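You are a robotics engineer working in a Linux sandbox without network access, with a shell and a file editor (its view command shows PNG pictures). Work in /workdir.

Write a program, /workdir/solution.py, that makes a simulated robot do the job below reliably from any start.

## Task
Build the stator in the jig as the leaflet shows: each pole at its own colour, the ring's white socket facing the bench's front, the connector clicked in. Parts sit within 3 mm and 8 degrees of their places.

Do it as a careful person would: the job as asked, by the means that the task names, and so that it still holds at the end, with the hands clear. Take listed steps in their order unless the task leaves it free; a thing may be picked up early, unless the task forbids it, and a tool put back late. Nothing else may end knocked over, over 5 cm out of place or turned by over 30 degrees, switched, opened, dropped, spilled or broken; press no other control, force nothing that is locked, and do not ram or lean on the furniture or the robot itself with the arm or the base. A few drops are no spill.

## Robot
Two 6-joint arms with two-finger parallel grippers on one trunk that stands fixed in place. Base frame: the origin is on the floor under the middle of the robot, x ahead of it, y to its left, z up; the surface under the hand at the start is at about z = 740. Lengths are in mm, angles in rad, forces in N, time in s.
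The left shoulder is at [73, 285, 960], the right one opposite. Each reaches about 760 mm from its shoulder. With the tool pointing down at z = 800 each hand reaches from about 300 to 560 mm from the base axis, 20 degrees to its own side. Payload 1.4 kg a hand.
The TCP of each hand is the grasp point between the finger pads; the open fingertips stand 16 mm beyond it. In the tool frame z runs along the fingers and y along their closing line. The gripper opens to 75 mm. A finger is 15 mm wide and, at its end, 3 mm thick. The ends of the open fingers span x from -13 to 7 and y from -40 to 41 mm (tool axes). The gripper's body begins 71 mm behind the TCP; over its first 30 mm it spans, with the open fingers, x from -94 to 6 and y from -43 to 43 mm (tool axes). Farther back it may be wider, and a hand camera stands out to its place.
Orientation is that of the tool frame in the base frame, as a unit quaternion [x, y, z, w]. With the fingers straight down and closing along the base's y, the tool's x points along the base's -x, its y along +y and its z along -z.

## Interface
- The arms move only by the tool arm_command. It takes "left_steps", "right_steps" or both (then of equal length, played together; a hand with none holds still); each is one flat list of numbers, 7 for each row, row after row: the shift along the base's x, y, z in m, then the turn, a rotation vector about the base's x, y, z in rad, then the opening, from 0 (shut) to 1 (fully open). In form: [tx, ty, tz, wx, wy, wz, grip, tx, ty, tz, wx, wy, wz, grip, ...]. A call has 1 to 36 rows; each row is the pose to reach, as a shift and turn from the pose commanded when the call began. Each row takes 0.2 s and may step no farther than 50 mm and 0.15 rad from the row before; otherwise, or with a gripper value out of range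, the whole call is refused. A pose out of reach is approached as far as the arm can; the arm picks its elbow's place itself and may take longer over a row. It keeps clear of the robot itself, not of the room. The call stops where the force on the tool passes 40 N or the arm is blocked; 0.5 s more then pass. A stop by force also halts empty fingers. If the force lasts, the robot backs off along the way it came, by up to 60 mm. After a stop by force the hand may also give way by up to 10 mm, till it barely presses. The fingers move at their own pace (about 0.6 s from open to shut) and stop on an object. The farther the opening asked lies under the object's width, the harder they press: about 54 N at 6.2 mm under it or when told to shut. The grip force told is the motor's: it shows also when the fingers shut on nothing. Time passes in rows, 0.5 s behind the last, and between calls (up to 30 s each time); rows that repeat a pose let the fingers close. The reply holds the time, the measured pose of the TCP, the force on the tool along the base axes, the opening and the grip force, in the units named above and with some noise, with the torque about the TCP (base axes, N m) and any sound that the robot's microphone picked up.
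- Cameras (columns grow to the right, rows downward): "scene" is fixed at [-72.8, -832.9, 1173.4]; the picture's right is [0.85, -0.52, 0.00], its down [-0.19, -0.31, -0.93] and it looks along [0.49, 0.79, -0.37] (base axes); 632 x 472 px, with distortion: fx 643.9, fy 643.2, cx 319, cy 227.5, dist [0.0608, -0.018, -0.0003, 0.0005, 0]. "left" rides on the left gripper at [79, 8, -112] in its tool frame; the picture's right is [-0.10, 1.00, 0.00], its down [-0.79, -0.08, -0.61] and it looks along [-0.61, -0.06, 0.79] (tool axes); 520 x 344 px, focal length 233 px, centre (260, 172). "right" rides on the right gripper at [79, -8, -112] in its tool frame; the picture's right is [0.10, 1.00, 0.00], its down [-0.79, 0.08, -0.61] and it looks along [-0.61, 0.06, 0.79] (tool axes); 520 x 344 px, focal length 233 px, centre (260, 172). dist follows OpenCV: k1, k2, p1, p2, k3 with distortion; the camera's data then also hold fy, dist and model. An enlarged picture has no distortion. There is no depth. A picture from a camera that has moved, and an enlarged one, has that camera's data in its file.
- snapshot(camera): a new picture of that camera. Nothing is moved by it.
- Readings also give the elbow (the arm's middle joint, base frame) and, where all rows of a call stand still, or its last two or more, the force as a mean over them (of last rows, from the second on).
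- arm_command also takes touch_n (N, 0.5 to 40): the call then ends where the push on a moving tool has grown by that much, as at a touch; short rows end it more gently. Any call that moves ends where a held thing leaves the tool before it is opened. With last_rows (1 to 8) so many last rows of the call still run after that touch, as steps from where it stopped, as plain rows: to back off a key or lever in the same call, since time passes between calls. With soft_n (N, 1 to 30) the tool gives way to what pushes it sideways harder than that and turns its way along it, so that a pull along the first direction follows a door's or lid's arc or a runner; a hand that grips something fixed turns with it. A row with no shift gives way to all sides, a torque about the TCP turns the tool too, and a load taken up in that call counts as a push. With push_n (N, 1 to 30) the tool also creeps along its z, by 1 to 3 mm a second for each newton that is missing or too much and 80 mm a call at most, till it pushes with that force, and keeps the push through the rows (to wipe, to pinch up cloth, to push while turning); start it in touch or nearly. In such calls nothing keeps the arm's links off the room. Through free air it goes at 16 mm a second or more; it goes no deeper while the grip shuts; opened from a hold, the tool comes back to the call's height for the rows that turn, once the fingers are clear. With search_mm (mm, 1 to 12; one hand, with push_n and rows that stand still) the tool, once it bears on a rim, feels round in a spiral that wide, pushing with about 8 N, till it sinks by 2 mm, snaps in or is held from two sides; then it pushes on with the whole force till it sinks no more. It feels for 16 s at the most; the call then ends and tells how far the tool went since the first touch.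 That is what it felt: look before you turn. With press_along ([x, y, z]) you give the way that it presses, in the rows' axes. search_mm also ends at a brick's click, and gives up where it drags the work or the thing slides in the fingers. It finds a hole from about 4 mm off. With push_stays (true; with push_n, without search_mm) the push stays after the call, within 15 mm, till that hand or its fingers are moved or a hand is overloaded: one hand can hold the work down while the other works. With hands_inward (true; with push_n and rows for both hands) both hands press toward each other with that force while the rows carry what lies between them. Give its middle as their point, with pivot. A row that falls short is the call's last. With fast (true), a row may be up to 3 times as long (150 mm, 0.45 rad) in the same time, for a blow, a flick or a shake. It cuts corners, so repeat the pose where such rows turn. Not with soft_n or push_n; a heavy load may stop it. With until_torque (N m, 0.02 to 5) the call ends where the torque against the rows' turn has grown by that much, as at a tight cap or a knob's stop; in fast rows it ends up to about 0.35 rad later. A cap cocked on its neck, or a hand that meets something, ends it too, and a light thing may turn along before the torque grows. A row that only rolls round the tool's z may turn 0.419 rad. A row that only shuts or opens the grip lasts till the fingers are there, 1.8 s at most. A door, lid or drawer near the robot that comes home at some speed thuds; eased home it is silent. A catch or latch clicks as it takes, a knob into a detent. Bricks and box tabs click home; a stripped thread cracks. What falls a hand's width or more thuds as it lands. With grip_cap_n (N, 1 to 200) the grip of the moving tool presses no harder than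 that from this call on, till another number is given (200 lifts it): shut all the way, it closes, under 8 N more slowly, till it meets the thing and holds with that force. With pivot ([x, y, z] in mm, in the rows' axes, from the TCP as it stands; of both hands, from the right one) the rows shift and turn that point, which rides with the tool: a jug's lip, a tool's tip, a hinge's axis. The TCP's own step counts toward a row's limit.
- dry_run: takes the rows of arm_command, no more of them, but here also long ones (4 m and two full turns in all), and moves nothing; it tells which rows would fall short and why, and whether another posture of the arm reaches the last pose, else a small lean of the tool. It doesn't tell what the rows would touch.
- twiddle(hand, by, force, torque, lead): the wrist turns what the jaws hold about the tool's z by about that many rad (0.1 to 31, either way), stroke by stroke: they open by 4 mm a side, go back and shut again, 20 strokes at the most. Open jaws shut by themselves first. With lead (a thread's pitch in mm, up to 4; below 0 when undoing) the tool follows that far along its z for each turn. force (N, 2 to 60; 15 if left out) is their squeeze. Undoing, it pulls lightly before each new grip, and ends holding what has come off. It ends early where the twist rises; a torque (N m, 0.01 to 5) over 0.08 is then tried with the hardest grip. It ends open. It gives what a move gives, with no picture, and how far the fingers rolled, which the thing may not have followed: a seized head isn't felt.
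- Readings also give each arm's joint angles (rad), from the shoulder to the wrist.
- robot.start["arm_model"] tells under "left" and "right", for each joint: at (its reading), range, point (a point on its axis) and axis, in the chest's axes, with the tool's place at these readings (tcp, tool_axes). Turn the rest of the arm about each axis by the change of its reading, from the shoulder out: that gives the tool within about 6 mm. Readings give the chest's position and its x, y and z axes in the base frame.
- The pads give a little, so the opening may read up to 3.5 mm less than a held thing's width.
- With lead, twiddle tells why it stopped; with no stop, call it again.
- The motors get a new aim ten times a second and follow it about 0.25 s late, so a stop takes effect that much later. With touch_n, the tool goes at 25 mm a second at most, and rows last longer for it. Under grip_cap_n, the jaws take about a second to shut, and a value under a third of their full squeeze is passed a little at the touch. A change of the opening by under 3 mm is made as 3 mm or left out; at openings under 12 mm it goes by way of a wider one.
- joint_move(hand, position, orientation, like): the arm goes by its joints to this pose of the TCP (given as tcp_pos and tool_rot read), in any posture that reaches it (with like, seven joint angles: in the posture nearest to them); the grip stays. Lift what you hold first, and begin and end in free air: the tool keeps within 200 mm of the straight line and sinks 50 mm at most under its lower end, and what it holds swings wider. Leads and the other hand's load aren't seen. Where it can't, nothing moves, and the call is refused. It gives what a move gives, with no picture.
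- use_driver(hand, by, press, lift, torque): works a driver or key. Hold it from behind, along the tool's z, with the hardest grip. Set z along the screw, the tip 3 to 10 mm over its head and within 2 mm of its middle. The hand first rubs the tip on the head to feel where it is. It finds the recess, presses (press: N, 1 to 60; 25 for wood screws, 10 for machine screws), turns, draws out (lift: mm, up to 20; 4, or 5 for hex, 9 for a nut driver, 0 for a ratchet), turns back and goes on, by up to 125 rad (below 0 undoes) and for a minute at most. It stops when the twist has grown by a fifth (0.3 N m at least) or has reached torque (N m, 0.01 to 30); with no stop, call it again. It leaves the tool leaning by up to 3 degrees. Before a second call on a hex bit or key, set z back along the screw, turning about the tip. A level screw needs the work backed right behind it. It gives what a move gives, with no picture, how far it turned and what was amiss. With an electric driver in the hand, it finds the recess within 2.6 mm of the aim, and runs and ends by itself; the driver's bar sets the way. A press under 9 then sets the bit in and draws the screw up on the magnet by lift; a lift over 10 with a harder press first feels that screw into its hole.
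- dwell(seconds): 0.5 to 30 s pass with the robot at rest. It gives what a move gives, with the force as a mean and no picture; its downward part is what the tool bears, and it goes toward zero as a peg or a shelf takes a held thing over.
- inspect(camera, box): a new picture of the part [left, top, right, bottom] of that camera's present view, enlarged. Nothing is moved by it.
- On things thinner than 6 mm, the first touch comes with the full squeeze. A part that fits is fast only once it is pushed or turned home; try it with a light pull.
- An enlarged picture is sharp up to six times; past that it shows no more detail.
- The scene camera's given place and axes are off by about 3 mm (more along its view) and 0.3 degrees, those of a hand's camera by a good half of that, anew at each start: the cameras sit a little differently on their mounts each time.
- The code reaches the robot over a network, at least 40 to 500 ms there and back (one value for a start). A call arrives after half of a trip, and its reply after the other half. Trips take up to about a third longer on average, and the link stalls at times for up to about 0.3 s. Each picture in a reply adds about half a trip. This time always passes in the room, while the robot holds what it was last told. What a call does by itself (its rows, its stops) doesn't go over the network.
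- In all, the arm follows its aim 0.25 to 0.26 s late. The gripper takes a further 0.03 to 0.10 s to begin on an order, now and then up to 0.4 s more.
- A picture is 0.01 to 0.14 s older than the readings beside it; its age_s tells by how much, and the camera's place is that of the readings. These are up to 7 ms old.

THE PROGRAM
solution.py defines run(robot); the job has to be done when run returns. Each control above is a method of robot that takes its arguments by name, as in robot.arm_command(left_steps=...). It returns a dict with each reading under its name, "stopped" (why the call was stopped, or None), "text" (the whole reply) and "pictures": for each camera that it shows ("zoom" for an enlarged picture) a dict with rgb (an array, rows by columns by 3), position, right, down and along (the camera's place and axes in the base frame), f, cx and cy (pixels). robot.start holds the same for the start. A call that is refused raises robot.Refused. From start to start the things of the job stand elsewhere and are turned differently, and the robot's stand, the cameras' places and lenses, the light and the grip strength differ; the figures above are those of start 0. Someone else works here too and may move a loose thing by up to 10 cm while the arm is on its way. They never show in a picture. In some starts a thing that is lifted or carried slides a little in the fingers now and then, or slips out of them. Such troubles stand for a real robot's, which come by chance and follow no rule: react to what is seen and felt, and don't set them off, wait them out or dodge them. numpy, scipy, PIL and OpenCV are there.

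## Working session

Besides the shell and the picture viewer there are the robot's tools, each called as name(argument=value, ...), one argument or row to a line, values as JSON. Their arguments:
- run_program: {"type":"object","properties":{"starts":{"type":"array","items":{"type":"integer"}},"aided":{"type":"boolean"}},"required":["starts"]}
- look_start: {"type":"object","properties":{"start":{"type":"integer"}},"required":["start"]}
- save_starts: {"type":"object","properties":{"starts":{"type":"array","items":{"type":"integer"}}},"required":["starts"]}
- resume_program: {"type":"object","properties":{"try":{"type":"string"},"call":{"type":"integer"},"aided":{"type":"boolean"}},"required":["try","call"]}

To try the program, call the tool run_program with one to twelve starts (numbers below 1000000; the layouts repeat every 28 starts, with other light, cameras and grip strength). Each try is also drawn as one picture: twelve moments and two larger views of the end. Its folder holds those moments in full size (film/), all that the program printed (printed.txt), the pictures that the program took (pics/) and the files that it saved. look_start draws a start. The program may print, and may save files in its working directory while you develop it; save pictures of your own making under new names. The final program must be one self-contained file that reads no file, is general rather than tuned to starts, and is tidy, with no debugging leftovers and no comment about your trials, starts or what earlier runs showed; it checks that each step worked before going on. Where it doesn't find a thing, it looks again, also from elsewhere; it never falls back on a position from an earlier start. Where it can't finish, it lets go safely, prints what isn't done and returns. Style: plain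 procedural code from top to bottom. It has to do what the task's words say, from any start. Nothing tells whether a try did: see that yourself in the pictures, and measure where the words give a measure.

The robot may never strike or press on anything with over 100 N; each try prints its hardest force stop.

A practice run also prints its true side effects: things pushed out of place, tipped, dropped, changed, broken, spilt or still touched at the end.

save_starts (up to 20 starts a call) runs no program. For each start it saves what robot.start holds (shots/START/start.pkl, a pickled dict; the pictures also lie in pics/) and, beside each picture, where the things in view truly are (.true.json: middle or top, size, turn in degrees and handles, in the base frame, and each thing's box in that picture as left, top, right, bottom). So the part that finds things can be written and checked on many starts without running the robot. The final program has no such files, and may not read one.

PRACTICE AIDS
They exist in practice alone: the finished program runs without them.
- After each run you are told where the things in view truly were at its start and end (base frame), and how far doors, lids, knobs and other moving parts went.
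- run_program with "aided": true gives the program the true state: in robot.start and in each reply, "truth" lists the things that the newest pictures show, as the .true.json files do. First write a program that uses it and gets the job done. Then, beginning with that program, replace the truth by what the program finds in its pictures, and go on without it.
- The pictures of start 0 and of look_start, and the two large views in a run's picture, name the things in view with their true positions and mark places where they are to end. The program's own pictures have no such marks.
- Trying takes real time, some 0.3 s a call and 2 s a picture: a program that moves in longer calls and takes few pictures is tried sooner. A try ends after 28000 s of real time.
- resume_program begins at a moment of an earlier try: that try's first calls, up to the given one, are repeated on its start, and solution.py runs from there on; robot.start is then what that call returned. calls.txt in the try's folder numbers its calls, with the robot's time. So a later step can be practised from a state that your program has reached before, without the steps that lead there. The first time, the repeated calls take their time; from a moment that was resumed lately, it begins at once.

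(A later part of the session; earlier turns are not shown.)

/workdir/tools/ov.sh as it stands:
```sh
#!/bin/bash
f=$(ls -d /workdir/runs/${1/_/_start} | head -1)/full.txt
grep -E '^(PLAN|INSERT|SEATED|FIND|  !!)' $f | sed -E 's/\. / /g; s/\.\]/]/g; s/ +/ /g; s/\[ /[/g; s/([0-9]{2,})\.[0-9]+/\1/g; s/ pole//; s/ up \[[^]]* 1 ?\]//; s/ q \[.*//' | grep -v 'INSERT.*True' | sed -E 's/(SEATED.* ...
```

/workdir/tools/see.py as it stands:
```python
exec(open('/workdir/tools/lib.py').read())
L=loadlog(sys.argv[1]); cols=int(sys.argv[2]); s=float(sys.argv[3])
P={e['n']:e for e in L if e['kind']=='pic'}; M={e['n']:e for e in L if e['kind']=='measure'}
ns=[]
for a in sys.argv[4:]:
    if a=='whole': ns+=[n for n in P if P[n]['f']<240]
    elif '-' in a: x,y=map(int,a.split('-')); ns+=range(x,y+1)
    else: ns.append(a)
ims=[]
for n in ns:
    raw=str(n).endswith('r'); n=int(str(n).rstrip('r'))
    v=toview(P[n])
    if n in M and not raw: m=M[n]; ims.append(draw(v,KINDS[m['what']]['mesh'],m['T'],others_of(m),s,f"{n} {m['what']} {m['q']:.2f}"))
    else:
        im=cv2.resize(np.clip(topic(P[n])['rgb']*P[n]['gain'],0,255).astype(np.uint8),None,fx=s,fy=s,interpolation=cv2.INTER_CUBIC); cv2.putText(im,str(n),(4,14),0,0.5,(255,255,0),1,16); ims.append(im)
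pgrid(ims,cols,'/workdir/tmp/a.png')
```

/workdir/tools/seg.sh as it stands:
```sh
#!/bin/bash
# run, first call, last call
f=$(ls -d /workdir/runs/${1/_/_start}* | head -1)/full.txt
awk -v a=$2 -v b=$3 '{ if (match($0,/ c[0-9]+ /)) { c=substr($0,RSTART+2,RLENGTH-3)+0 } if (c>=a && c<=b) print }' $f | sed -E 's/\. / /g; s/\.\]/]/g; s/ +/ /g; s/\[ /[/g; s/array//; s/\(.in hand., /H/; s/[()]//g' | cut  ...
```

run_program(
  starts=[29,5,6,8,9,11,28,38],
)

```text
start 29: the program ran to its end; ended at 723 s after 470 calls; force stops 0; side effects: none; picture: runs/025_start29/film.png
truly, at the start (base frame, mm): red wound pole middle [357.0, -49.0, 753.0], turned 161.0 degrees; yellow wound pole middle [543.0, -77.0, 753.0], turned -169.0 degrees; blue wound pole middle [446.0, -4.0, 753.0], turned -154.0 degrees; red wound pole middle [418.0, -55.0, 753.0], turned 145.0 degrees; yellow wound pole middle [514.0, 68.0, 753.0], turned -38.0 degrees; blue wound pole middle [467.0, -44.0, 753.0], turned -142.0 degrees; red wound pole middle [406.0, 140.0, 753.0], turned 0.0 degrees; yellow wound pole middle [410.0, 65.0, 753.0], turned -172.0 degrees; blue wound pole middle [347.0, 75.0, 753.0], turned -131.0 degrees; stator shell middle [543.0, -214.0, 751.0], turned -130.0 degrees; bus ring middle [340.0, -355.0, 749.0], turned 70.0 degrees; rotor can middle [419.0, -236.0, 759.0], turned 18.0 degrees; phase connector middle [414.0, -325.0, 744.0], turned 75.0 degrees
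truly, at the end (base frame, mm): red wound pole middle [424.0, -140.0, 767.0], turned -180.0 degrees; yellow wound pole middle [543.0, -77.0, 753.0], turned -169.0 degrees; blue wound pole middle [446.0, -4.0, 753.0], turned -154.0 degrees; red wound pole middle [455.0, -123.0, 767.0], turned 60.0 degrees; yellow wound pole middle [464.0, -144.0, 768.0], turned -18.0 degrees; blue wound pole middle [467.0, -44.0, 753.0], turned -142.0 degrees; red wound pole middle [455.0, -158.0, 767.0], turned -60.0 degrees; yellow wound pole middle [441.0, -121.0, 767.0], turned 100.0 degrees; blue wound pole middle [347.0, 75.0, 753.0], turned -131.0 degrees; stator shell middle [543.0, -214.0, 751.0], turned -130.0 degrees; bus ring middle [340.0, -355.0, 749.0], turned 70.0 degrees; rotor can middle [419.0, -236.0, 759.0], turned 18.0 degrees; phase connector middle [414.0, -325.0, 744.0], turned 75.0 degrees
Not finished: the yellow pole could not be fitted. Not fitted: yellow pole, blue pole, shell, ring, can, connector.
wall 990 cpu 229 calls 470

start 5: the program ran to its end; ended at 795 s after 548 calls; force stops 0; side effects: none; picture: runs/025_start5/film.png
truly, at the start (base frame, mm): red wound pole middle [354.0, -11.0, 753.0], turned 143.0 degrees; yellow wound pole middle [345.0, 38.0, 753.0], turned 57.0 degrees; blue wound pole middle [489.0, -3.0, 753.0], turned -157.0 degrees; red wound pole middle [448.0, 96.0, 753.0], turned 161.0 degrees; yellow wound pole middle [544.0, -18.0, 753.0], turned -171.0 degrees; blue wound pole middle [318.0, 99.0, 753.0], turned -132.0 degrees; red wound pole middle [429.0, 14.0, 753.0], turned 39.0 degrees; yellow wound pole middle [507.0, 90.0, 753.0], turned 29.0 degrees; blue wound pole middle [387.0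, 65.0, 753.0], turned -137.0 degrees; stator shell middle [524.0, -440.0, 751.0], turned -8.0 degrees; bus ring middle [285.0, -317.0, 749.0], turned -55.0 degrees; rotor can middle [362.0, -78.0, 759.0], turned -172.0 degrees; phase connector middle [408.0, -292.0, 744.0], turned 15.0 degrees; nine-pole stator leaflet middle [711.0, -175.0, 873.0], turned -87.0 degrees
truly, at the end (base frame, mm): red wound pole middle [463.0, -97.0, 767.0], turned -20.0 degrees; yellow wound pole middle [426.0, -75.0, 768.0], turned 140.0 degrees; blue wound pole middle [489.0, -3.0, 753.0], turned -157.0 degrees; red wound pole middle [442.0, -70.0, 767.0], turned 100.0 degrees; yellow wound pole middle [544.0, -18.0, 753.0], turned -171.0 degrees; blue wound pole middle [318.0, 99.0, 753.0], turned -132.0 degrees; red wound pole middle [429.0, -103.0, 767.0], turned -140.0 degrees; blue wound pole middle [387.0, 65.0, 753.0], turned -137.0 degrees; stator shell middle [524.0, -440.0, 751.0], turned -8.0 degrees; bus ring middle [285.0, -317.0, 749.0], turned -55.0 degrees; rotor can middle [362.0, -78.0, 759.0], turned -172.0 degrees; phase connector middle [408.0, -292.0, 744.0], turned 15.0 degrees
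Not finished: not found: red pole. Not fitted: red pole, yellow pole, blue pole, shell, ring, can, connector.
wall 1030 cpu 176 calls 548

start 6: the program ran to its end; ended at 1123 s after 718 calls; force stops 0; side effects: none; picture: runs/025_start6/film.png
truly, at the start (base frame, mm): red wound pole middle [440.0, 67.0, 753.0], turned 156.0 degrees; yellow wound pole middle [444.0, 124.0, 753.0], turned 127.0 degrees; blue wound pole middle [503.0, 78.0, 753.0], turned -19.0 degrees; red wound pole middle [503.0, 143.0, 753.0], turned -86.0 degrees; yellow wound pole middle [606.0, 86.0, 753.0], turned -149.0 degrees; blue wound pole middle [584.0, 193.0, 753.0], turned 177.0 degrees; red wound pole middle [587.0, 269.0, 753.0], turned 163.0 degrees; yellow wound pole middle [481.0, 298.0, 753.0], turned -147.0 degrees; blue wound pole middle [546.0, 152.0, 753.0], turned -157.0 degrees; stator shell middle [393.0, 197.0, 751.0], turned -162.0 degrees; bus ring middle [403.0, -163.0, 749.0], turned -40.0 degrees; rotor can middle [414.0, -44.0, 759.0], turned 97.0 degrees; phase connector middle [498.0, -245.0, 744.0], turned -151.0 degrees
truly, at the end (base frame, mm): yellow wound pole middle [542.0, 31.0, 767.0], turned 100.0 degrees; stator shell middle [544.0, 11.0, 773.0], turned -163.0 degrees; bus ring middle [544.0, 11.0, 789.0], turned -89.0 degrees; rotor can middle [544.0, 10.0, 785.0], turned 101.0 degrees; phase connector middle [522.0, 10.0, 803.0], turned 91.0 degrees
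  !! call 703 ['heard: snap']
The stator is built.
wall 1473 cpu 203 calls 718

start 8: the program ran to its end; ended at 2152 s after 1298 calls; force stops 0; side effects: none; picture: runs/025_start8/film.png
truly, at the start (base frame, mm): red wound pole middle [358.0, 104.0, 753.0], turned 143.0 degrees; yellow wound pole middle [406.0, 53.0, 753.0], turned -180.0 degrees; blue wound pole middle [470.0, 84.0, 753.0], turned -164.0 degrees; red wound pole middle [439.0, 147.0, 753.0], turned -176.0 degrees; yellow wound pole middle [502.0, 151.0, 753.0], turned -68.0 degrees; blue wound pole middle [296.0, 147.0, 753.0], turned 169.0 degrees; red wound pole middle [546.0, 232.0, 753.0], turned -175.0 degrees; yellow wound pole middle [400.0, 106.0, 753.0], turned -177.0 degrees; blue wound pole middle [516.0, 193.0, 753.0], turned -5.0 degrees; stator shell middle [306.0, 0.0, 751.0], turned 131.0 degrees; bus ring middle [296.0, -266.0, 749.0], turned -65.0 degrees; rotor can middle [414.0, -181.0, 759.0], turned 35.0 degrees; nine-pole stator leaflet middle [704.0, -33.0, 873.0], turned -107.0 degrees
truly, at the end (base frame, mm): red wound pole middle [424.0, -40.0, 767.0], turned -180.0 degrees; yellow wound pole middle [441.0, -20.0, 767.0], turned 102.0 degrees; blue wound pole middle [470.0, 84.0, 753.0], turned -164.0 degrees; red wound pole middle [455.0, -57.0, 767.0], turned -60.0 degrees; yellow wound pole middle [333.0, 90.0, 753.0], turned -30.0 degrees; blue wound pole middle [296.0, 147.0, 753.0], turned 169.0 degrees; red wound pole middle [455.0, -22.0, 767.0], turned 59.0 degrees; yellow wound pole middle [430.0, -53.0, 767.0], turned -140.0 degrees; blue wound pole middle [516.0, 193.0, 753.0], turned -5.0 degrees; stator shell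 middle [306.0, 0.0, 751.0], turned 131.0 degrees; bus ring middle [296.0, -266.0, 749.0], turned -65.0 degrees; rotor can middle [414.0, -181.0, 759.0], turned 35.0 degrees; phase connector middle [495.0, -275.0, 754.0], turned -90.0 degrees
  !! call 294 ['stopped in row 6 (right hand): the held thing left the tool; the commanded pose is now the measured one']
  !! call 1066 ['stopped in row 14 (left hand): the held thing left the tool; the commanded pose is now the measured one']
Not finished: the yellow pole could not be fitted. Not fitted: yellow pole, blue pole, shell, ring, can, connector.
wall 2465 cpu 470 calls 1298

start 9: the program ran to its end; ended at 2867 s after 1712 calls; force stops 0; side effects: none; picture: runs/025_start9/film.png
truly, at the start (base frame, mm): red wound pole middle [363.0, -37.0, 753.0], turned 165.0 degrees; yellow wound pole middle [418.0, 40.0, 753.0], turned -175.0 degrees; blue wound pole middle [549.0, 44.0, 753.0], turned 175.0 degrees; red wound pole middle [481.0, 4.0, 753.0], turned -176.0 degrees; yellow wound pole middle [555.0, -12.0, 753.0], turned 148.0 degrees; blue wound pole middle [418.0, -9.0, 753.0], turned -146.0 degrees; red wound pole middle [551.0, 196.0, 753.0], turned -31.0 degrees; yellow wound pole middle [376.0, 52.0, 753.0], turned 3.0 degrees; blue wound pole middle [496.0, 145.0, 753.0], turned -144.0 degrees; stator shell middle [464.0, -234.0, 751.0], turned -11.0 degrees; bus ring middle [367.0, -355.0, 749.0], turned -145.0 degrees; rotor can middle [589.0, -63.0, 759.0], turned -22.0 degrees; phase connector middle [545.0, -325.0, 754.0], turned -90.0 degrees
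truly, at the end (base frame, mm): red wound pole middle [474.0, -90.0, 767.0], turned -180.0 degrees; yellow wound pole middle [491.0, -70.0, 767.0], turned 101.0 degrees; blue wound pole middle [330.0, 46.0, 753.0], turned -30.0 degrees; red wound pole middle [505.0, -72.0, 767.0], turned 60.0 degrees; yellow wound pole middle [514.0, -97.0, 767.0], turned -20.0 degrees; blue wound pole middle [480.0, -78.0, 767.0], turned 140.0 degrees; red wound pole middle [505.0, -108.0, 767.0], turned -59.0 degrees; yellow wound pole middle [479.0, -103.0, 767.0], turned -140.0 degrees; blue wound pole middle [491.0, -110.0, 767.0], turned -100.0 degrees; stator shell middle [464.0, -234.0, 751.0], turned -11.0 degrees; bus ring middle [367.0, -355.0, 749.0], turned -145.0 degrees; rotor can middle [589.0, -63.0, 759.0], turned -22.0 degrees; phase connector middle [545.0, -325.0, 754.0], turned -90.0 degrees
Not finished: the blue pole could not be fitted. Not fitted: blue pole, shell, ring, can, connector.
wall 3190 cpu 527 calls 1712

start 11: the program ran to its end; ended at 905 s after 697 calls; force stops 0; side effects: none; picture: runs/025_start11/film.png
truly, at the start (base frame, mm): red wound pole middle [522.0, 50.0, 753.0], turned 151.0 degrees; yellow wound pole middle [363.0, 1.0, 753.0], turned 170.0 degrees; blue wound pole middle [576.0, 93.0, 753.0], turned 71.0 degrees; red wound pole middle [431.0, 44.0, 753.0], turned 149.0 degrees; yellow wound pole middle [501.0, 136.0, 753.0], turned 177.0 degrees; blue wound pole middle [340.0, 92.0, 753.0], turned -81.0 degrees; red wound pole middle [498.0, 225.0, 753.0], turned 133.0 degrees; yellow wound pole middle [381.0, 141.0, 753.0], turned -139.0 degrees; blue wound pole middle [415.0, 97.0,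 753.0], turned -144.0 degrees; stator shell middle [520.0, -107.0, 751.0], turned 130.0 degrees; bus ring middle [351.0, -321.0, 749.0], turned -75.0 degrees; rotor can middle [362.0, -204.0, 759.0], turned 100.0 degrees; phase connector middle [487.0, -190.0, 744.0], turned 76.0 degrees
truly, at the end (base frame, mm): red wound pole middle [455.0, -58.0, 767.0], turned -60.0 degrees; yellow wound pole middle [441.0, -21.0, 767.0], turned 99.0 degrees; blue wound pole middle [463.0, -33.0, 767.0], turned 20.0 degrees; red wound pole middle [424.0, -40.0, 767.0], turned 180.0 degrees; yellow wound pole middle [464.0, -47.0, 767.0], turned -20.0 degrees; blue wound pole middle [441.0, -61.0, 767.0], turned -99.0 degrees; red wound pole middle [455.0, -23.0, 767.0], turned 59.0 degrees; yellow wound pole middle [429.0, -53.0, 767.0], turned -140.0 degrees; blue wound pole middle [429.0, -27.0, 767.0], turned 140.0 degrees; stator shell middle [444.0, -41.0, 773.0], turned 159.0 degrees; bus ring middle [444.0, -41.0, 789.0], turned -88.0 degrees; rotor can middle [444.0, -41.0, 785.0], turned -169.0 degrees; phase connector middle [422.0, -42.0, 803.0], turned 90.0 degrees
  !! call 684 ['heard: snap']
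The stator is built.
wall 1210 cpu 138 calls 697

start 28: the program ran to its end; ended at 151 s after 102 calls; force stops 0; side effects: none; picture: runs/025_start28/film.png
truly, at the start (base frame, mm): red wound pole middle [336.0, -44.0, 753.0], turned -153.0 degrees; yellow wound pole middle [537.0, -32.0, 753.0], turned -158.0 degrees; blue wound pole middle [392.0, -54.0, 753.0], turned 45.0 degrees; red wound pole middle [424.0, -6.0, 753.0], turned -121.0 degrees; yellow wound pole middle [495.0, -33.0, 753.0], turned -24.0 degrees; blue wound pole middle [267.0, -2.0, 753.0], turned -157.0 degrees; red wound pole middle [511.0, 107.0, 753.0], turned 165.0 degrees; yellow wound pole middle [307.0, 7.0, 753.0], turned 156.0 degrees; blue wound pole middle [355.0, 59.0, 753.0], turned -150.0 degrees; stator shell middle [268.0, -348.0, 751.0], turned 92.0 degrees; bus ring middle [422.0, -430.0, 749.0], turned -69.0 degrees; rotor can middle [525.0, -169.0, 759.0], turned 154.0 degrees; phase connector middle [439.0, -352.0, 744.0], turned -173.0 degrees; nine-pole stator leaflet middle [726.0, -166.0, 873.0], turned -100.0 degrees
truly, at the end (base frame, mm): red wound pole middle [336.0, -44.0, 753.0], turned -153.0 degrees; yellow wound pole middle [537.0, -32.0, 753.0], turned -158.0 degrees; blue wound pole middle [392.0, -54.0, 753.0], turned 45.0 degrees; red wound pole middle [424.0, -6.0, 753.0], turned -121.0 degrees; yellow wound pole middle [495.0, -33.0, 753.0], turned -24.0 degrees; red wound pole middle [511.0, 107.0, 753.0], turned 165.0 degrees; stator shell middle [268.0, -348.0, 751.0], turned 92.0 degrees; bus ring middle [422.0, -430.0, 749.0], turned -69.0 degrees; rotor can middle [525.0, -169.0, 759.0], turned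 154.0 degrees; phase connector middle [439.0, -352.0, 744.0], turned -173.0 degrees
Not finished: not found: shell. Not fitted: red pole, yellow pole, blue pole, shell, ring, can, connector.
wall 167 cpu 23 calls 102

start 38: the program ran to its end; ended at 843 s after 668 calls; force stops 0; side effects: none; picture: runs/025_start38/film.png
truly, at the start (base frame, mm): red wound pole middle [424.0, -137.0, 753.0], turned 175.0 degrees; yellow wound pole middle [526.0, -71.0, 753.0], turned -117.0 degrees; blue wound pole middle [545.0, -35.0, 753.0], turned 171.0 degrees; red wound pole middle [367.0, -66.0, 753.0], turned 159.0 degrees; yellow wound pole middle [546.0, 8.0, 753.0], turned -156.0 degrees; blue wound pole middle [400.0, -14.0, 753.0], turned 168.0 degrees; red wound pole middle [647.0, -22.0, 753.0], turned -150.0 degrees; yellow wound pole middle [300.0, 57.0, 753.0], turned 148.0 degrees; blue wound pole middle [418.0, 105.0, 753.0], turned -130.0 degrees; stator shell middle [330.0, -161.0, 751.0], turned -86.0 degrees; bus ring middle [300.0, -253.0, 749.0], turned 28.0 degrees; rotor can middle [430.0, -455.0, 759.0], turned 8.0 degrees; phase connector middle [495.0, -362.0, 744.0], turned -123.0 degrees; nine-pole stator leaflet middle [751.0, -278.0, 873.0], turned -102.0 degrees
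truly, at the end (base frame, mm): yellow wound pole middle [513.0, -147.0, 767.0], turned -19.0 degrees; blue wound pole middle [513.0, -133.0, 767.0], turned 19.0 degrees; red wound pole middle [474.0, -140.0, 767.0], turned -180.0 degrees; yellow wound pole middle [479.0, -153.0, 767.0], turned -140.0 degrees; blue wound pole middle [479.0, -126.0, 767.0], turned 140.0 degrees; red wound pole middle [505.0, -158.0, 767.0], turned -58.0 degrees; blue wound pole middle [491.0, -160.0, 767.0], turned -100.0 degrees; stator shell middle [493.0, -140.0, 773.0], turned -175.0 degrees; bus ring middle [493.0, -140.0, 789.0], turned -87.0 degrees; rotor can middle [494.0, -141.0, 785.0], turned 41.0 degrees; phase connector middle [471.0, -141.0, 803.0], turned 91.0 degrees
  !! call 655 ['heard: snap']
The stator is built.
wall 1180 cpu 123 calls 668
```

```bash
cd /workdir && tools/ov.sh 025_29 | cut -c1-140 | grep -v 'SEATED.*True' | tail -32; echo; tools/ov.sh 025_28 250
```

```text
FIND c36 survey
FIND c68 surveyed [('jig', 437, -149, 758), ('red', 399, 130, 753), ('yel', 534, -87, 752), ('yel', 402, 55, 753), ('blu', 340, 65, 753), ('
PLAN c68 red [348 -53 750] right seat [417 -149 754 ] effort 0.36 z [0.03 0.08 -1 ] [0 0.09 -1 ]
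PLAN c102 red [410 -64 753] right seat [447 -131 754 ] effort 0.68 z [0.1 0.14 -0.98] [0.15 -0.09 -0.98]
PLAN c130 red [399 129 752 ] left bench* [268 34 740] effort 3.48 z [0 0 -1] [0 0 -1]
FIND c140 again red [399 129 752 ]
FIND c144 found [365 46 745] [0.34 0.94 0 ]
PLAN c144 red [365 46 745] up [0.34 0.94 0 ] right bench [294 0 740] effort 33 z [0.31 0.71 -0.63] [-0.49 0.41 -0.77]
PLAN c168 red [293 -1.12 755] right seat [447 -166 754 ] effort 0.52 z [0.08 -0.04 -1 ] [0.08 0.04 -1 ]
PLAN c208 yellow [402 54 752] right seat [433 -129 754 ] effort 1.88 z [-0.05 0.34 -0.94] [0.34 0.06 -0.94]
PLAN c256 yellow [506 57 752] right seat [456 -156 754 ] effort 3.84 z [0.35 0.45 -0.82] [0.2 0.54 -0.82]
SEATED c292 yellow False released at [0.51 -0.13 4.03 0.34 1.58 0.97] now [0 0 0 0 0 0]
SEATED c296 yellow False released at [0 0 0 0 0 0] now [0 0 0 0 0 0]
FIND c303 again yellow [456 -156 767 ]
FIND c319 found [456 -152 767] [0.13 -0.35 0.93]
PLAN c319 yellow [456 -152 767] up [0.13 -0.35 0.93] left seat [421 -162 754 ] effort inf z [-0.26 -0.91 -0.33] [-0.49 0.59 -0.64]
FIND c326 again yellow [456 -152 767]
FIND c342 found [456 -152 767] [0.13 -0.35 0.93]
FIND c342 survey
FIND c383 surveyed [('jig', 437, -149, 758), ('yel', 434, -130, 767), ('red', 447, -132, 766), ('red', 416, -149, 767), ('red', 447, -167, 7
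PLAN c383 yellow [456 -152 767] up [0.13 -0.35 0.93] left seat [421 -162 754 ] effort inf z [-0.26 -0.91 -0.33] [-0.49 0.59 -0.64]
FIND c390 again yellow [456 -152 767]
FIND c406 found [456 -152 767] [0.13 -0.35 0.93]
PLAN c406 yellow [456 -152 767] up [0.13 -0.35 0.93] left seat [421 -162 754 ] effort inf z [-0.26 -0.91 -0.33] [-0.49 0.59 -0.64]
FIND c413 again yellow [456 -152 767]
FIND c429 found [456 -152 767] [0.13 -0.35 0.93]
FIND c429 survey
FIND c469 surveyed [('jig', 437, -149, 758), ('yel', 434, -130, 766), ('red', 447, -132, 766), ('red', 416, -149, 767), ('red', 447, -167, 7
PLAN c469 yellow [456 -152 767] up [0.13 -0.35 0.93] left seat [421 -162 754 ] effort inf z [-0.26 -0.91 -0.33] [-0.49 0.59 -0.64]

FIND c30 survey
```

```bash
cd /workdir && tools/ov.sh 025_5 | cut -c1-140 | grep -v 'SEATED.*True' | tail -32
```

```text
FIND c32 survey
FIND c66 surveyed [('jig', 442, -95, 758), ('red', 419, 6, 753), ('red', 432, 90, 752), ('yel', 535, -17, 752), ('yel', 491, 87, 752), ('blu
PLAN c66 red [345 -23 752] right seat [436 -75 754 ] effort 0.52 z [0.05 0.07 -1 ] [0.08 0.02 -1 ]
SEATED c118 red False released at [0.27 0.88 4.95 0.2 0.17 0.15] now [0 0 0 0 0 0]
SEATED c122 red False released at [0 0 0 0 0 0] now [0 0 0 0 0 0]
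FIND c122 again red [436 -75 767 ]
FIND c138 found [447 -76 766] [0.38 0.92 0.03]
PLAN c138 red [447 -76 766] up [0.38 0.92 0.03] right bench* [365 -13 746] effort 23 z [0.04 -0.03 -1 ] [-0.06 0.07 -1 ]
PLAN c159 red [418 6.27 753] right seat [427 -109 754 ] effort 2.67 z [0 0 -1] [0 0 -1]
PLAN c204 red [431 89 752] right seat [436 -75 754 ] effort 2.61 z [0.11 0.41 -0.91] [0.41 0.1 -0.91]
PLAN c248 red [356 -21 746] up [0.34 0.94 -0.02] right bench [356 -22 740] effort 8.54 z [0.66 0.41 -0.63] [0.49 -0.41 -0.77]
PLAN c291 red [351 -25 746] up [0.36 0.93 0 ] left bench [402 0 740] effort 10 z [0.66 0.4 -0.63] [-0.11 -0.63 -0.77]
PLAN c315 red [401 -0.06 751] right seat [460 -101 754 ] effort 2.52 z [0 0.17 -0.98] [0.05 0.17 -0.98]
PLAN c350 yellow [347 43 749] left bench* [296 28 740] effort 3.53 z [0 0 -1] [0 0 -1]
PLAN c380 yellow [297 29 752] right seat [425 -83 754 ] effort 0.76 z [0.13 0.22 -0.97] [0.15 0.21 -0.97]
SEATED c417 yellow False released at [0.94 0.22 4.13 -0.12 -0.26 -0.54] now [0 0 0 0 0 0]
SEATED c421 yellow False released at [0 0 0 0 0 0] now [0 0 0 0 0 0]
SEATED c425 red False released at [0.09 -0.29 -1.15 -0.19 -0.1 -0.14] now [0 0 0 0 0 0]
SEATED c426 red False released at [0.15 0.17 -0.98 -0.04 -0.05 0.08] now [0 0 0 0 0 0]
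SEATED c427 red False released at [-0.43 0.37 -0.84 0.13 -0.16 -0.01] now [0 0 0 0 0 0]
FIND c434 again yellow [425 -83 767 ] red pole [427 -109 767 ] red pole [436 -75 767 ] red pole [460 -101 767 ]
FIND c480 survey
```

```bash
cd /workdir && tools/seg.sh 025_29 130 141 140;  tools/seg.sh 025_29 276 297 140; tools/seg.sh 025_5 100 123 140
```

```text
SEATED c130 red pole True released at [-0.63 -0.39 -0.59 -0.13 0.23 0.12] now [-0.59 -0.32 -0.61 -0.08 -0.14 0.12]
PLAN c130 red pole [399.01 129.77 752.6 ] up [-0 0.01 1 ] left bench* [268 34 740] effort 3.48 z [0 0 -1] [0 0 -1] q [-0.86 0.66 1.81 0.66 0
 move c131 t=170.9 right rows 19 to [209.2 -448.61 1002.06] err [0 -1 -6 4 -2 0] [0.4 0.06 1.71] gap 21.4
 move c132 t=175.6 left rows 18 to [399.57 127.28 806.13] err [2 0 0 -1 9 3] [-0.1 -0.75 0.13] gap 30.6
 #87 red pole q=0.04 [21.18 30.51 -2.38 0.09 0.39 -86.97] 
 move c134 t=178.2 left rows 5 to [398.54 127.76 824.85] err [0 5 -1 4 0 2] [-1.03 0.48 -1.27] gap 30.6
 #88 red pole q=0.00 [0.03 0.36 0.05 0 0.01 -0.9 ] 
 move c136 t=182.2 left rows 13 to [400.92 -132.91 865.57] err [-2 1 3 -2 1 -4] [-0.94 -0.66 -1.06] gap 75.0
 #90 identify jig [434 -154 760] True [0.79]
 #91 red pole q=0.95 [0.1 -0.78 -0.71 -0.05 -0.11 -0.09] 
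SEATED c139 red pole True released at [-0.59 -0.32 -0.61 -0.08 -0.14 0.12] now [-0.62 -0.48 -0.71 -0.12 -0.01 -0.09]
 #92 red pole q=0.93 [-0.48 -0.24 -0.64 -0.03 0.1 -0.02] 
SEATED c140 red pole True released at [0.73 0.29 -0.14 0.54 0.01 0.01] now [0.48 0.24 -0.64 0.03 -0.1 -0.02]
FIND c140 again red pole [399.01 129.77 752.6 ]
 move c141 t=188.3 left rows 13 to [399 133.13 940.55] err [3 2 -6 6 -0 2] [0.61 1.14 0.98] gap 75.0
 #94 identify jig [434 -136 760] True [0.78]
 #95 identify red pole [366 60 764] True [0.2 1 ]
 tap c277 miss [-3.83 1.56 -3.6 0.25 -0.66 -0.16] want [0 11 0 0 -17 0] got [0 10 0 0 -13 0] gap 13.3
 #169 yellow pole q=0.98 [-0.05 -0.09 0.03 -0.02 0.04 0.03] H[15.82, -0.61, 33.39]
 #170 jig q=0.77 [0.04 0.18 0.04 0.05 -0.03 -0.02] 
 at #170 [2.13 -0.07 9.32 0.19 1.19 0.45] 
 tap c280 miss [-0.57 0.87 -0.12 0.05 -1.56 -0.45] want [0 0 0 0 -6 -5] got [0 0 0 0 -3 -8] gap 13.3
 #171 yellow pole q=0.98 [-0.01 0.02 -0.02 0.03 0.06 0.04] H[15.82, -0.59, 33.42]
 #172 jig q=0.78 [-0.1 0.04 -0.01 0 0.06 -0.05] 
 at #172 [2.33 0.43 9.48 0.36 1.02 0.97] 
 tap c283 miss [-0.77 0.37 -0.28 -0.13 -1.39 -0.97] want [0 0 0 0 -3 4] got [0 0 0 0 0 1] gap 13.3
 #173 yellow pole q=0.97 [-0.03 -0.03 0.01 0.01 0.03 -0.01] H[15.84, -0.57, 33.4 ]
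 #174 jig q=0.77 [0.12 -0.21 -0.07 -0.06 -0.03 0 ] 
 at #174 [2.07 0.54 9.54 0.4 1.14 0.91] 
 dip c286 6.5 [2 14 0 -3 -2 -1]
 #175 yellow pole q=0.96 [0.03 0 0.03 0.13 -0.13 0.03] H[15.81, -0.6 , 33.38]
 #176 jig q=0.77 [-0.6 0.8 -0.02 -0 0.04 0.18] 
 at #176 [0.51 -0.13 4.03 0.34 1.58 0.97] 
INSERT c288 True
 move c290 t=395.4 right rows 5 to [454.44 -161.83 813.8 ] err [0 3 2 -2 0 0] [-0.6 -0.13 -1.63] gap 21.3
 #177 jig q=0.77 [0.02 0.89 0.37 0.03 -0.03 0.05] 
 #178 yellow pole q=0.35 [-1.1 1.98 0.99 -0.03 -0.05 1.17] 
SEATED c292 yellow pole False released at [0.51 -0.13 4.03 0.34 1.58 0.97] now [0 0 0 0 0 0]
 move c293 t=400.5 right rows 16 to [455.9 -143.99 870.44] err [1 -2 5 0 -0 -4] [-1.18 -0.08 -0.25] gap 74.6
 #180 identify jig [438 -150 760] True [0.86]
 #181 yellow pole q=0.37 [-0.21 5.53 -0.19 -0.03 -0.01 0.08] 
SEATED c296 yellow pole False released at [0 0 0 0 0 0] now [0 0 0 0 0 0]
 move c297 t=404.3 right rows 3 to [456.68 -145.26 867.18] err [-3 7 2 -1 -1 -4] [-0.4 -1.36 -3.51] gap 74.6
 #183 identify jig [438 -148 760] True [0.88]
 #184 red pole q=0.96 [0.16 -0.41 -0.81 -0.12 0.14 -0.35] 
 dip c102 5.1 [0 8 0 2 0 0]
 #72 red pole q=0.83 [-0.11 0.12 -0.03 0.2 0.51 -0.01] H[-0.18, 0.75, 33.96]
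 #73 jig q=0.60 [-0.46 -0.21 -0.25 -0.06 0.04 -0 ] 
 #74 jig q=0.59 [-0.53 -0.21 -0.13 -0.11 0.04 -0.04] 
 at #74 [0.2 0.88 4.85 1.09 1.47 0.53] 
 move c106 t=127.4 right rows 4 to [432.84 -77.79 791.51] err [-1 -9 -7 20 2 0] [-0.44 -1.18 5.87] gap 13.4
 #75 red pole q=0.84 [0.01 -0.05 0 -0.1 -0.02 0.01] H[-0.17, 0.69, 33.96]
 #76 jig q=0.60 [0.24 -1.07 -1.24 -0.03 0.03 -0.2 ] 
 #77 jig q=0.60 [0.22 -1.11 -1.1 -0.04 -0.01 -0.24] 
 at #77 [0.23 0.84 4.82 0.17 0.21 0.16] 
 move c110 t=130.8 right rows 4 to [432.58 -76.84 792.62] err [2 -10 -11 25 3 -3] [-0.71 -0.22 7.01] gap 13.4
 #78 red pole q=0.84 [-0.05 -0.03 0.04 -0.09 0.04 -0.04] H[-0.12, 0.68, 33.92]
 #79 jig q=0.58 [0.1 -0.08 -0.15 -0.05 0.03 0.11] 
 #80 jig q=0.58 [0.04 -0.14 -0.04 -0.13 -0 0.09] 
 at #80 [0.27 0.88 4.95 0.2 0.17 0.15] 
INSERT c113 True
 move c115 t=135.8 right rows 6 to [431.56 -76.33 814.67] err [-0 1 9 -2 -0 -0] [-2.15 -1.28 -2.28] gap 21.6
 #81 jig q=0.60 [0.12 1.29 1.11 0.02 -0.04 0.07] 
 #82 jig q=0.58 [0.04 1.29 1.32 0.14 -0.06 0.14] 
 #83 red pole q=0.16 [-0.06 -0.01 0.17 0.03 -0.01 0.09] 
SEATED c118 red pole False released at [0.27 0.88 4.95 0.2 0.17 0.15] now [0 0 0 0 0 0]
 move c119 t=139.6 right rows 6 to [450.98 -92.04 869.15] err [1 -3 10 -4 1 2] [-1.05 -0.28 -0.84] gap 75.0
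 #85 identify jig [442 -98 760] True [0.59]
 #86 red pole q=0.29 [-2.84 -4.74 -2.94 0.04 0.03 0.21] 
SEATED c122 red pole False released at [0 0 0 0 0 0] now [0 0 0 0 0 0]
FIND c122 again red pole [436.74 -75.93 767 ]
 move c123 t=143.2 right rows 5 to [416.27 -80.48 935.43] err [4 5 -5 6 -1 2] [-1.47 1.29 -0.7 ] gap 75.0
 #88 identify jig [444 -94 760] False [0.55]
```

```bash
cd /workdir && python3 tools/see.py 025_5 3 1.0 79 85 83 && cp tmp/a.png tmp/b.png && python3 tools/see.py 025_29 3 1.0 176 180 178 && python3 -c "
import cv2,numpy as np
cv2.imwrite('/workdir/tmp/a.png',np.vstack([cv2.imread('/workdir/tmp/b.png'),cv2.imread('/workdir/tmp/a.png')]))"
```

```text
(no output)
```

View /workdir/tmp/a.png

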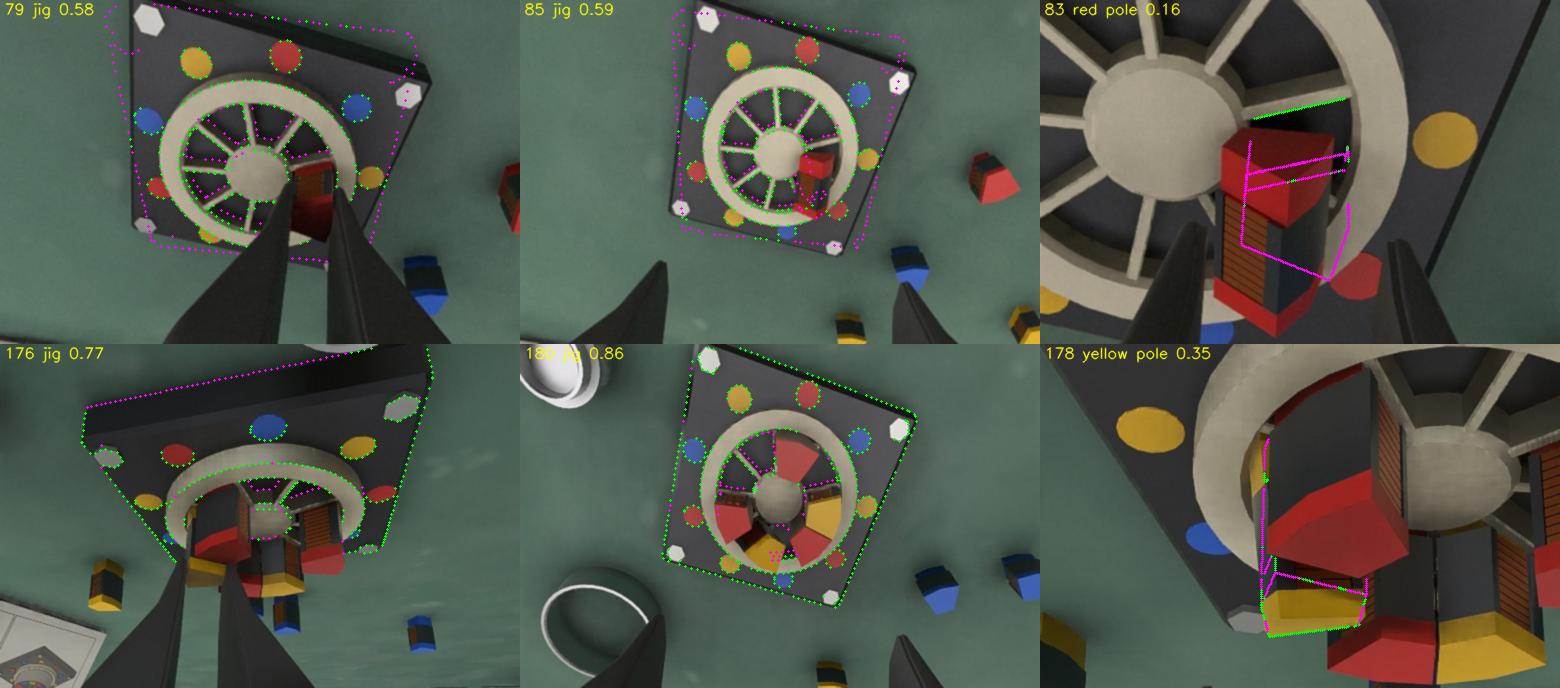

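```bash
cd /workdir && grep -m8 'identify jig' runs/025_start5/full.txt; grep -m4 'identify jig' runs/024_start5/full.txt; for r in 024_start29 025_start29 024_start5 025_start6 025_start8 025_start9 025_start11 025_start38 024_start2 024_start3; do echo $r $(grep -o 'jig q=[0-9.]*' runs/$r/full.txt | head -60 | cut -c7- | sort -n | awk '{a[NR]=$1} END {print a[1],a[int(NR/4)],a[int(NR/2)],a[NR]}'); done; n=$(grep -m1 'identify jig' runs/025_start5/full.txt | grep -o '#[0-9]*' | cut -c2-); python3 tools/see.py 025_5 2 1.4 $n ${n}r
```

```text
    #8 identify jig [442. -96. 760.] True [0.62]
    #19 identify jig [446. -74. 760.] True [0.66]
    #33 identify jig [448. -82. 760.] True [0.65]
    #38 identify jig [ 448. -112.  760.] True [0.64]
    #44 identify jig [426. -96. 760.] True [0.69]
    #47 identify jig [ 444. -102.  760.] True [0.66]
    #85 identify jig [442. -98. 760.] True [0.59]
    #88 identify jig [444. -94. 760.] False [0.55]
    #8 identify jig [444. -96. 760.] True [0.86]
    #19 identify jig [446. -74. 760.] True [0.88]
    #31 identify jig [450. -86. 760.] True [0.81]
    #35 identify jig [ 448. -112.  760.] True [0.82]
024_start29 0.75 0.83 0.86 0.94
025_start29 0.75 0.81 0.85 0.92
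024_start5 0.08 0.77 0.78 0.86
025_start6 0.68 0.81 0.83 0.93
025_start8 0.80 0.84 0.86 0.92
025_start9 0.76 0.83 0.85 0.93
025_start11 0.73 0.81 0.85 0.92
025_start38 0.05 0.85 0.87 0.94
024_start2 0.17 0.79 0.83 0.92
024_start3 0.70 0.81 0.84 0.90
```

View /workdir/tmp/a.png

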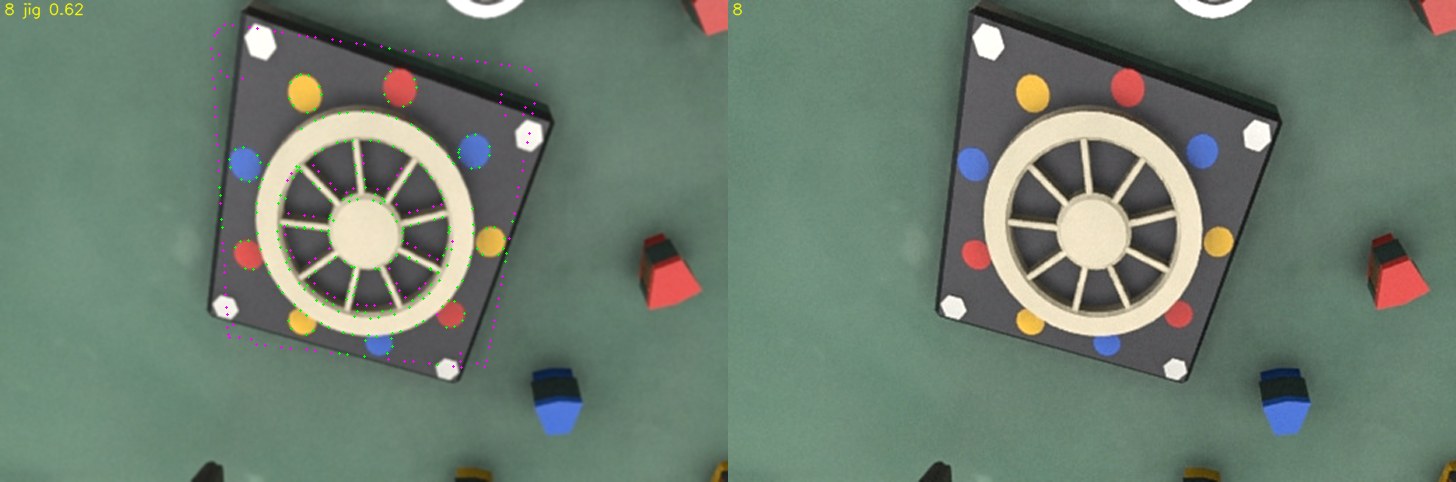

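```bash
cd /workdir && tools/ov.sh 025_8 | cut -c1-130 | grep -v 'SEATED.*True' | grep -v survey | head -44
```

```text
PLAN c66 red [356 113 752] right seat [423 -30 754 ] effort 1.29 z [0.16 0.21 -0.97] [0 0.26 -0.97]
PLAN c113 red [544 241 750] left seat [453 -12 754 ] effort 2.83 z [-0.02 0.26 -0.97] [0.22 -0.13 -0.97]
PLAN c154 red [437 156 751] left seat [453 -47 754 ] effort 3.54 z [0.02 -0.34 -0.94] [0.3 0.17 -0.94]
PLAN c192 yellow [404 61 752] right seat [440 -10 754 ] effort 1.44 z [-0 0.34 -0.94] [0.34 0.06 -0.94]
PLAN c224 yellow [399 115 752] left seat [428 -43 754 ] effort 1.83 z [0.02 -0.42 -0.91] [0.27 -0.32 -0.91]
PLAN c256 yellow [500 159 751] left bench* [334 78 740] effort 4.86 z [0.12 -0.13 -0.98] [0.17 -0.03 -0.98]
PLAN c276 yellow [333 78 752] right seat [462 -37 754 ] effort 1.28 z [0.17 0.3 -0.94] [0.12 0.32 -0.94]
 !! call 294 ['stopped in row 6 (right hand): the held thing left the tool; the commanded pose is now the measured one']
INSERT c294 False
FIND c305 again yellow [332 76 811]
FIND c309 found [311 70 745] [0.34 0.94 -0 ]
PLAN c309 yellow [311 70 745] up [0.34 0.94 -0 ] left bench* [390 67 746] effort 11 z [-0 -0 -1] [-0 -0 -1]
PLAN c332 yellow [379 72 747] up [0.34 0.94 0 ] left bench* [410 126 746] effort 11 z [-0 0 -1] [-0 -0 -1]
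PLAN c352 yellow [400 125 747] up [0.34 0.94 0 ] left bench [332 100 740] effort 10 z [0.77 0.03 -0.63] [-0.41 -0.49 -0.77]
PLAN c384 yellow [332 100 753] left bench* [330 100 740] effort 3.92 z [0 0 -1] [0 0 -1]
PLAN c404 yellow [330 99 751] left bench* [330 100 740] effort 3.91 z [0 0 -1] [0 0 -1]
PLAN c424 yellow [332 98 752] left bench* [330 100 740] effort 3.92 z [0 0 -1] [0 0 -1]
PLAN c446 yellow [331 99 752] left bench* [330 100 740] effort 3.91 z [0 0 -1] [0 0 -1]
PLAN c466 yellow [333 98 752 ] left bench* [330 100 740] effort 3.93 z [0 0 -1] [0 0 -1]
PLAN c484 yellow [332 99 752] left bench* [330 100 740] effort 3.92 z [0 0 -1] [0 0 -1]
PLAN c502 yellow [330 99 752 ] left bench* [330 100 740] effort 3.91 z [0 0 -1] [0 0 -1]
PLAN c520 yellow [331 99 752] left bench* [330 100 740] effort 3.91 z [0 0 -1] [0 0 -1]
PLAN c538 yellow [331 99 752] left bench* [330 100 740] effort 3.91 z [0 0 -1] [0 0 -1]
PLAN c556 yellow [332 100 752] left bench* [330 100 740] effort 3.92 z [0 0 -1] [0 0 -1]
PLAN c578 yellow [331 98 752] left bench* [330 100 740] effort 3.92 z [0 0 -1] [0 0 -1]
PLAN c598 yellow [329 100 752] left bench* [330 100 740] effort 3.9 z [0 0 -1] [0 0 -1]
PLAN c616 yellow [330 100 752] left bench* [330 100 740] effort 3.91 z [0 0 -1] [0 0 -1]
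PLAN c634 yellow [330 100 752] left bench* [330 100 740] effort 3.91 z [0 0 -1] [0 0 -1]
PLAN c652 yellow [331 101 752] left bench* [330 100 740] effort 3.92 z [0 0 -1] [0 0 -1]
PLAN c672 yellow [333 99 752] left bench* [330 100 740] effort 3.93 z [0 0 -1] [0 0 -1]
PLAN c690 yellow [331 99 752] left bench* [330 100 740] effort 3.91 z [0 0 -1] [0 0 -1]
PLAN c708 yellow [330 100 752] left bench* [330 100 740] effort 3.91 z [0 0 -1] [0 0 -1]
PLAN c726 yellow [331 99 752] left bench* [330 100 740] effort 3.91 z [0 0 -1] [0 0 -1]
PLAN c744 yellow [331 100 752] left bench* [330 100 740] effort 3.91 z [0 0 -1] [0 0 -1]
PLAN c762 yellow [329 101 752] left bench* [330 100 740] effort 3.91 z [0 0 -1] [0 0 -1]
PLAN c782 yellow [329 100 752] left bench* [330 100 740] effort 3.91 z [0 0 -1] [0 0 -1]
PLAN c800 yellow [330 101 752] left bench* [330 100 740] effort 3.91 z [0 0 -1] [0 0 -1]
PLAN c820 yellow [329 100 752] left bench* [330 100 740] effort 3.91 z [0 0 -1] [0 0 -1]
PLAN c838 yellow [328 101 752] left bench* [330 100 740] effort 3.91 z [0 0 -1] [0 0 -1]
PLAN c856 yellow [329 99 752] left bench* [330 100 740] effort 3.9 z [0 0 -1] [0 0 -1]
PLAN c874 yellow [330 99 752] left bench* [330 100 740] effort 3.91 z [0 0 -1] [0 0 -1]
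PLAN c892 yellow [331 98 752] left bench* [330 100 740] effort 3.91 z [0 0 -1] [0 0 -1]
PLAN c914 yellow [330 99 752] left bench* [330 100 740] effort 3.91 z [0 0 -1] [0 0 -1]
PLAN c932 yellow [330 98 752] left bench* [330 100 740] effort 3.91 z [0 0 -1] [0 0 -1]
```

```bash
cd /workdir && tools/ov.sh 025_9 | cut -c1-130 | grep -v 'SEATED.*True' | grep -v survey | head -44
```

```text
PLAN c54 red [366 -22 752] right seat [483 -75 754 ] effort 0.55 z [0.02 0.08 -1 ] [0 0.09 -1 ]
PLAN c94 red [489 17 753] right seat [513 -58 754 ] effort 2.04 z [-0.02 0.34 -0.94] [0.3 -0.17 -0.94]
PLAN c135 red [559 208 752] left bench [308 70 740] effort 5.57 z [0.04 0.07 -1 ] [0 0.09 -1 ]
PLAN c152 red [307 71 752] right seat [513 -93 754 ] effort 0.83 z [-0 0.17 -0.98] [0.15 0.09 -0.98]
PLAN c188 yellow [385 64 753] right seat [522 -82 754 ] effort 1.18 z [-0.01 0.26 -0.97] [0.09 0.24 -0.97]
INSERT c269 False
PLAN c282 yellow [426 53 752] right seat [500 -55 754 ] effort 2.77 z [-0.02 0.26 -0.97] [0.25 0.04 -0.97]
PLAN c324 yellow [344 -130 755] right seat [522 -82 754 ] effort 0.99 z [0.22 0.13 -0.97] [0.09 0.24 -0.97]
INSERT c446 False
PLAN c460 yellow [342 -129 756] right bench* [338 -140 740] effort 2.7 z [0 0 -1] [0 0 -1]
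PLAN c479 yellow [337 -139 753] right seat [488 -88 754 ] effort 2.02 z [0 -0.09 -1 ] [0.06 -0.07 -1 ]
PLAN c509 yellow [562 1.89 753 ] right bench [416 -44 740] effort 7.26 z [0.27 0.42 -0.87] [-0.25 0.43 -0.87]
PLAN c529 yellow [413 -45 751 ] right seat [522 -82 754 ] effort 1.37 z [0.13 -0.22 -0.97] [0.09 0.24 -0.97]
PLAN c561 blue [427 5.05 752 ] right seat [488 -62 754 ] effort 1.46 z [-0.19 0.28 -0.94] [0.22 0.26 -0.94]
PLAN c617 blue [504 157 751] left seat [500 -95 754 ] effort 4.76 z [0.38 -0.52 -0.77] [0.63 -0.11 -0.77]
PLAN c672 blue [558 57 752] left bench* [390 20 740] effort 7.92 z [0.38 -0.18 -0.91] [0.32 0.27 -0.91]
PLAN c688 blue [388 18 750] right seat [522 -68 754 ] effort 2.24 z [0.3 -0.17 -0.94] [-0.12 0.32 -0.94]
FIND c704 again blue [388 18 750]
FIND c708 found [360 81 753] [-0.01 -0 1 ]
PLAN c708 blue [360 81 753] left bench* [370 68 740] effort 4.5 z [0.04 -0.07 -1 ] [0.09 -0.02 -1 ]
PLAN c725 blue [370 68 750] left bench* [378 72 740] effort 4.52 z [0.09 -0.02 -1 ] [0.09 -0.02 -1 ]
PLAN c741 blue [377 72 750] left bench* [378 74 740] effort 4.49 z [0.09 -0.02 -1 ] [0.09 -0.02 -1 ]
PLAN c759 blue [376 74 750] left bench* [376 74 740] effort 4.47 z [0.09 -0.02 -1 ] [0.09 -0.02 -1 ]
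PLAN c779 blue [372 74 750] left bench* [372 74 740] effort 4.46 z [0.09 -0.02 -1 ] [0.09 -0.02 -1 ]
PLAN c795 blue [371 73 750] left bench* [372 74 740] effort 4.46 z [0.09 -0.02 -1 ] [0.09 -0.02 -1 ]
PLAN c813 blue [371 72 750] left bench* [372 74 740] effort 4.46 z [0.09 -0.02 -1 ] [0.09 -0.02 -1 ]
PLAN c833 blue [368 76 750] left bench* [370 72 740] effort 4.46 z [0.09 -0.01 -1 ] [0.09 -0.02 -1 ]
PLAN c851 blue [367 69 750] left bench* [368 72 740] effort 4.45 z [0.09 -0.02 -1 ] [0.09 -0.02 -1 ]
PLAN c869 blue [365 71 749] left bench* [366 72 740] effort 4.43 z [0.09 -0.02 -1 ] [0.09 -0.02 -1 ]
PLAN c889 blue [365 70 750] left bench* [366 72 740] effort 4.44 z [0.09 -0.02 -1 ] [0.09 -0.02 -1 ]
PLAN c905 blue [363 72 750] left bench* [364 72 740] effort 4.42 z [0.09 -0.02 -1 ] [0.09 -0.02 -1 ]
PLAN c927 blue [360 71 750] left bench* [362 70 740] effort 4.42 z [0.09 -0.02 -1 ] [0.09 -0.02 -1 ]
PLAN c945 blue [360 69 750] left bench* [360 70 740] effort 4.41 z [0.09 -0.02 -1 ] [0.09 -0.02 -1 ]
PLAN c965 blue [358 70 750] left bench* [358 70 740] effort 4.4 z [0.09 -0.02 -1 ] [0.09 -0.02 -1 ]
PLAN c983 blue [357 70 750 ] left bench* [358 70 740] effort 4.4 z [0.09 -0.01 -1 ] [0.09 -0.02 -1 ]
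PLAN c1001 blue [355 69 750] left bench* [356 70 740] effort 4.4 z [0.09 -0.02 -1 ] [0.09 -0.02 -1 ]
PLAN c1027 blue [354 70 750] left bench* [354 70 740] effort 4.39 z [0.09 -0.02 -1 ] [0.09 -0.02 -1 ]
PLAN c1049 blue [352 70 750] left bench* [354 68 740] effort 4.4 z [0.09 -0.02 -1 ] [0.09 -0.02 -1 ]
PLAN c1067 blue [351 67 750] left bench* [352 68 740] effort 4.38 z [0.09 -0.02 -1 ] [0.09 -0.02 -1 ]
PLAN c1087 blue [350 68 750] left bench* [350 68 740] effort 4.38 z [0.09 -0.02 -1 ] [0.09 -0.02 -1 ]
PLAN c1103 blue [347 69 750] left bench* [350 66 740] effort 4.39 z [0.09 -0.02 -1 ] [0.09 -0.02 -1 ]
PLAN c1125 blue [346 67 750] left bench* [348 66 740] effort 4.38 z [0.09 -0.02 -1 ] [0.09 -0.02 -1 ]
PLAN c1145 blue [343 66 750] left bench* [344 66 740] effort 4.36 z [0 0 -1] [0 0 -1]
PLAN c1169 blue [342 67 750] left bench* [344 64 740] effort 4.37 z [0 0 -1] [0 0 -1]
```

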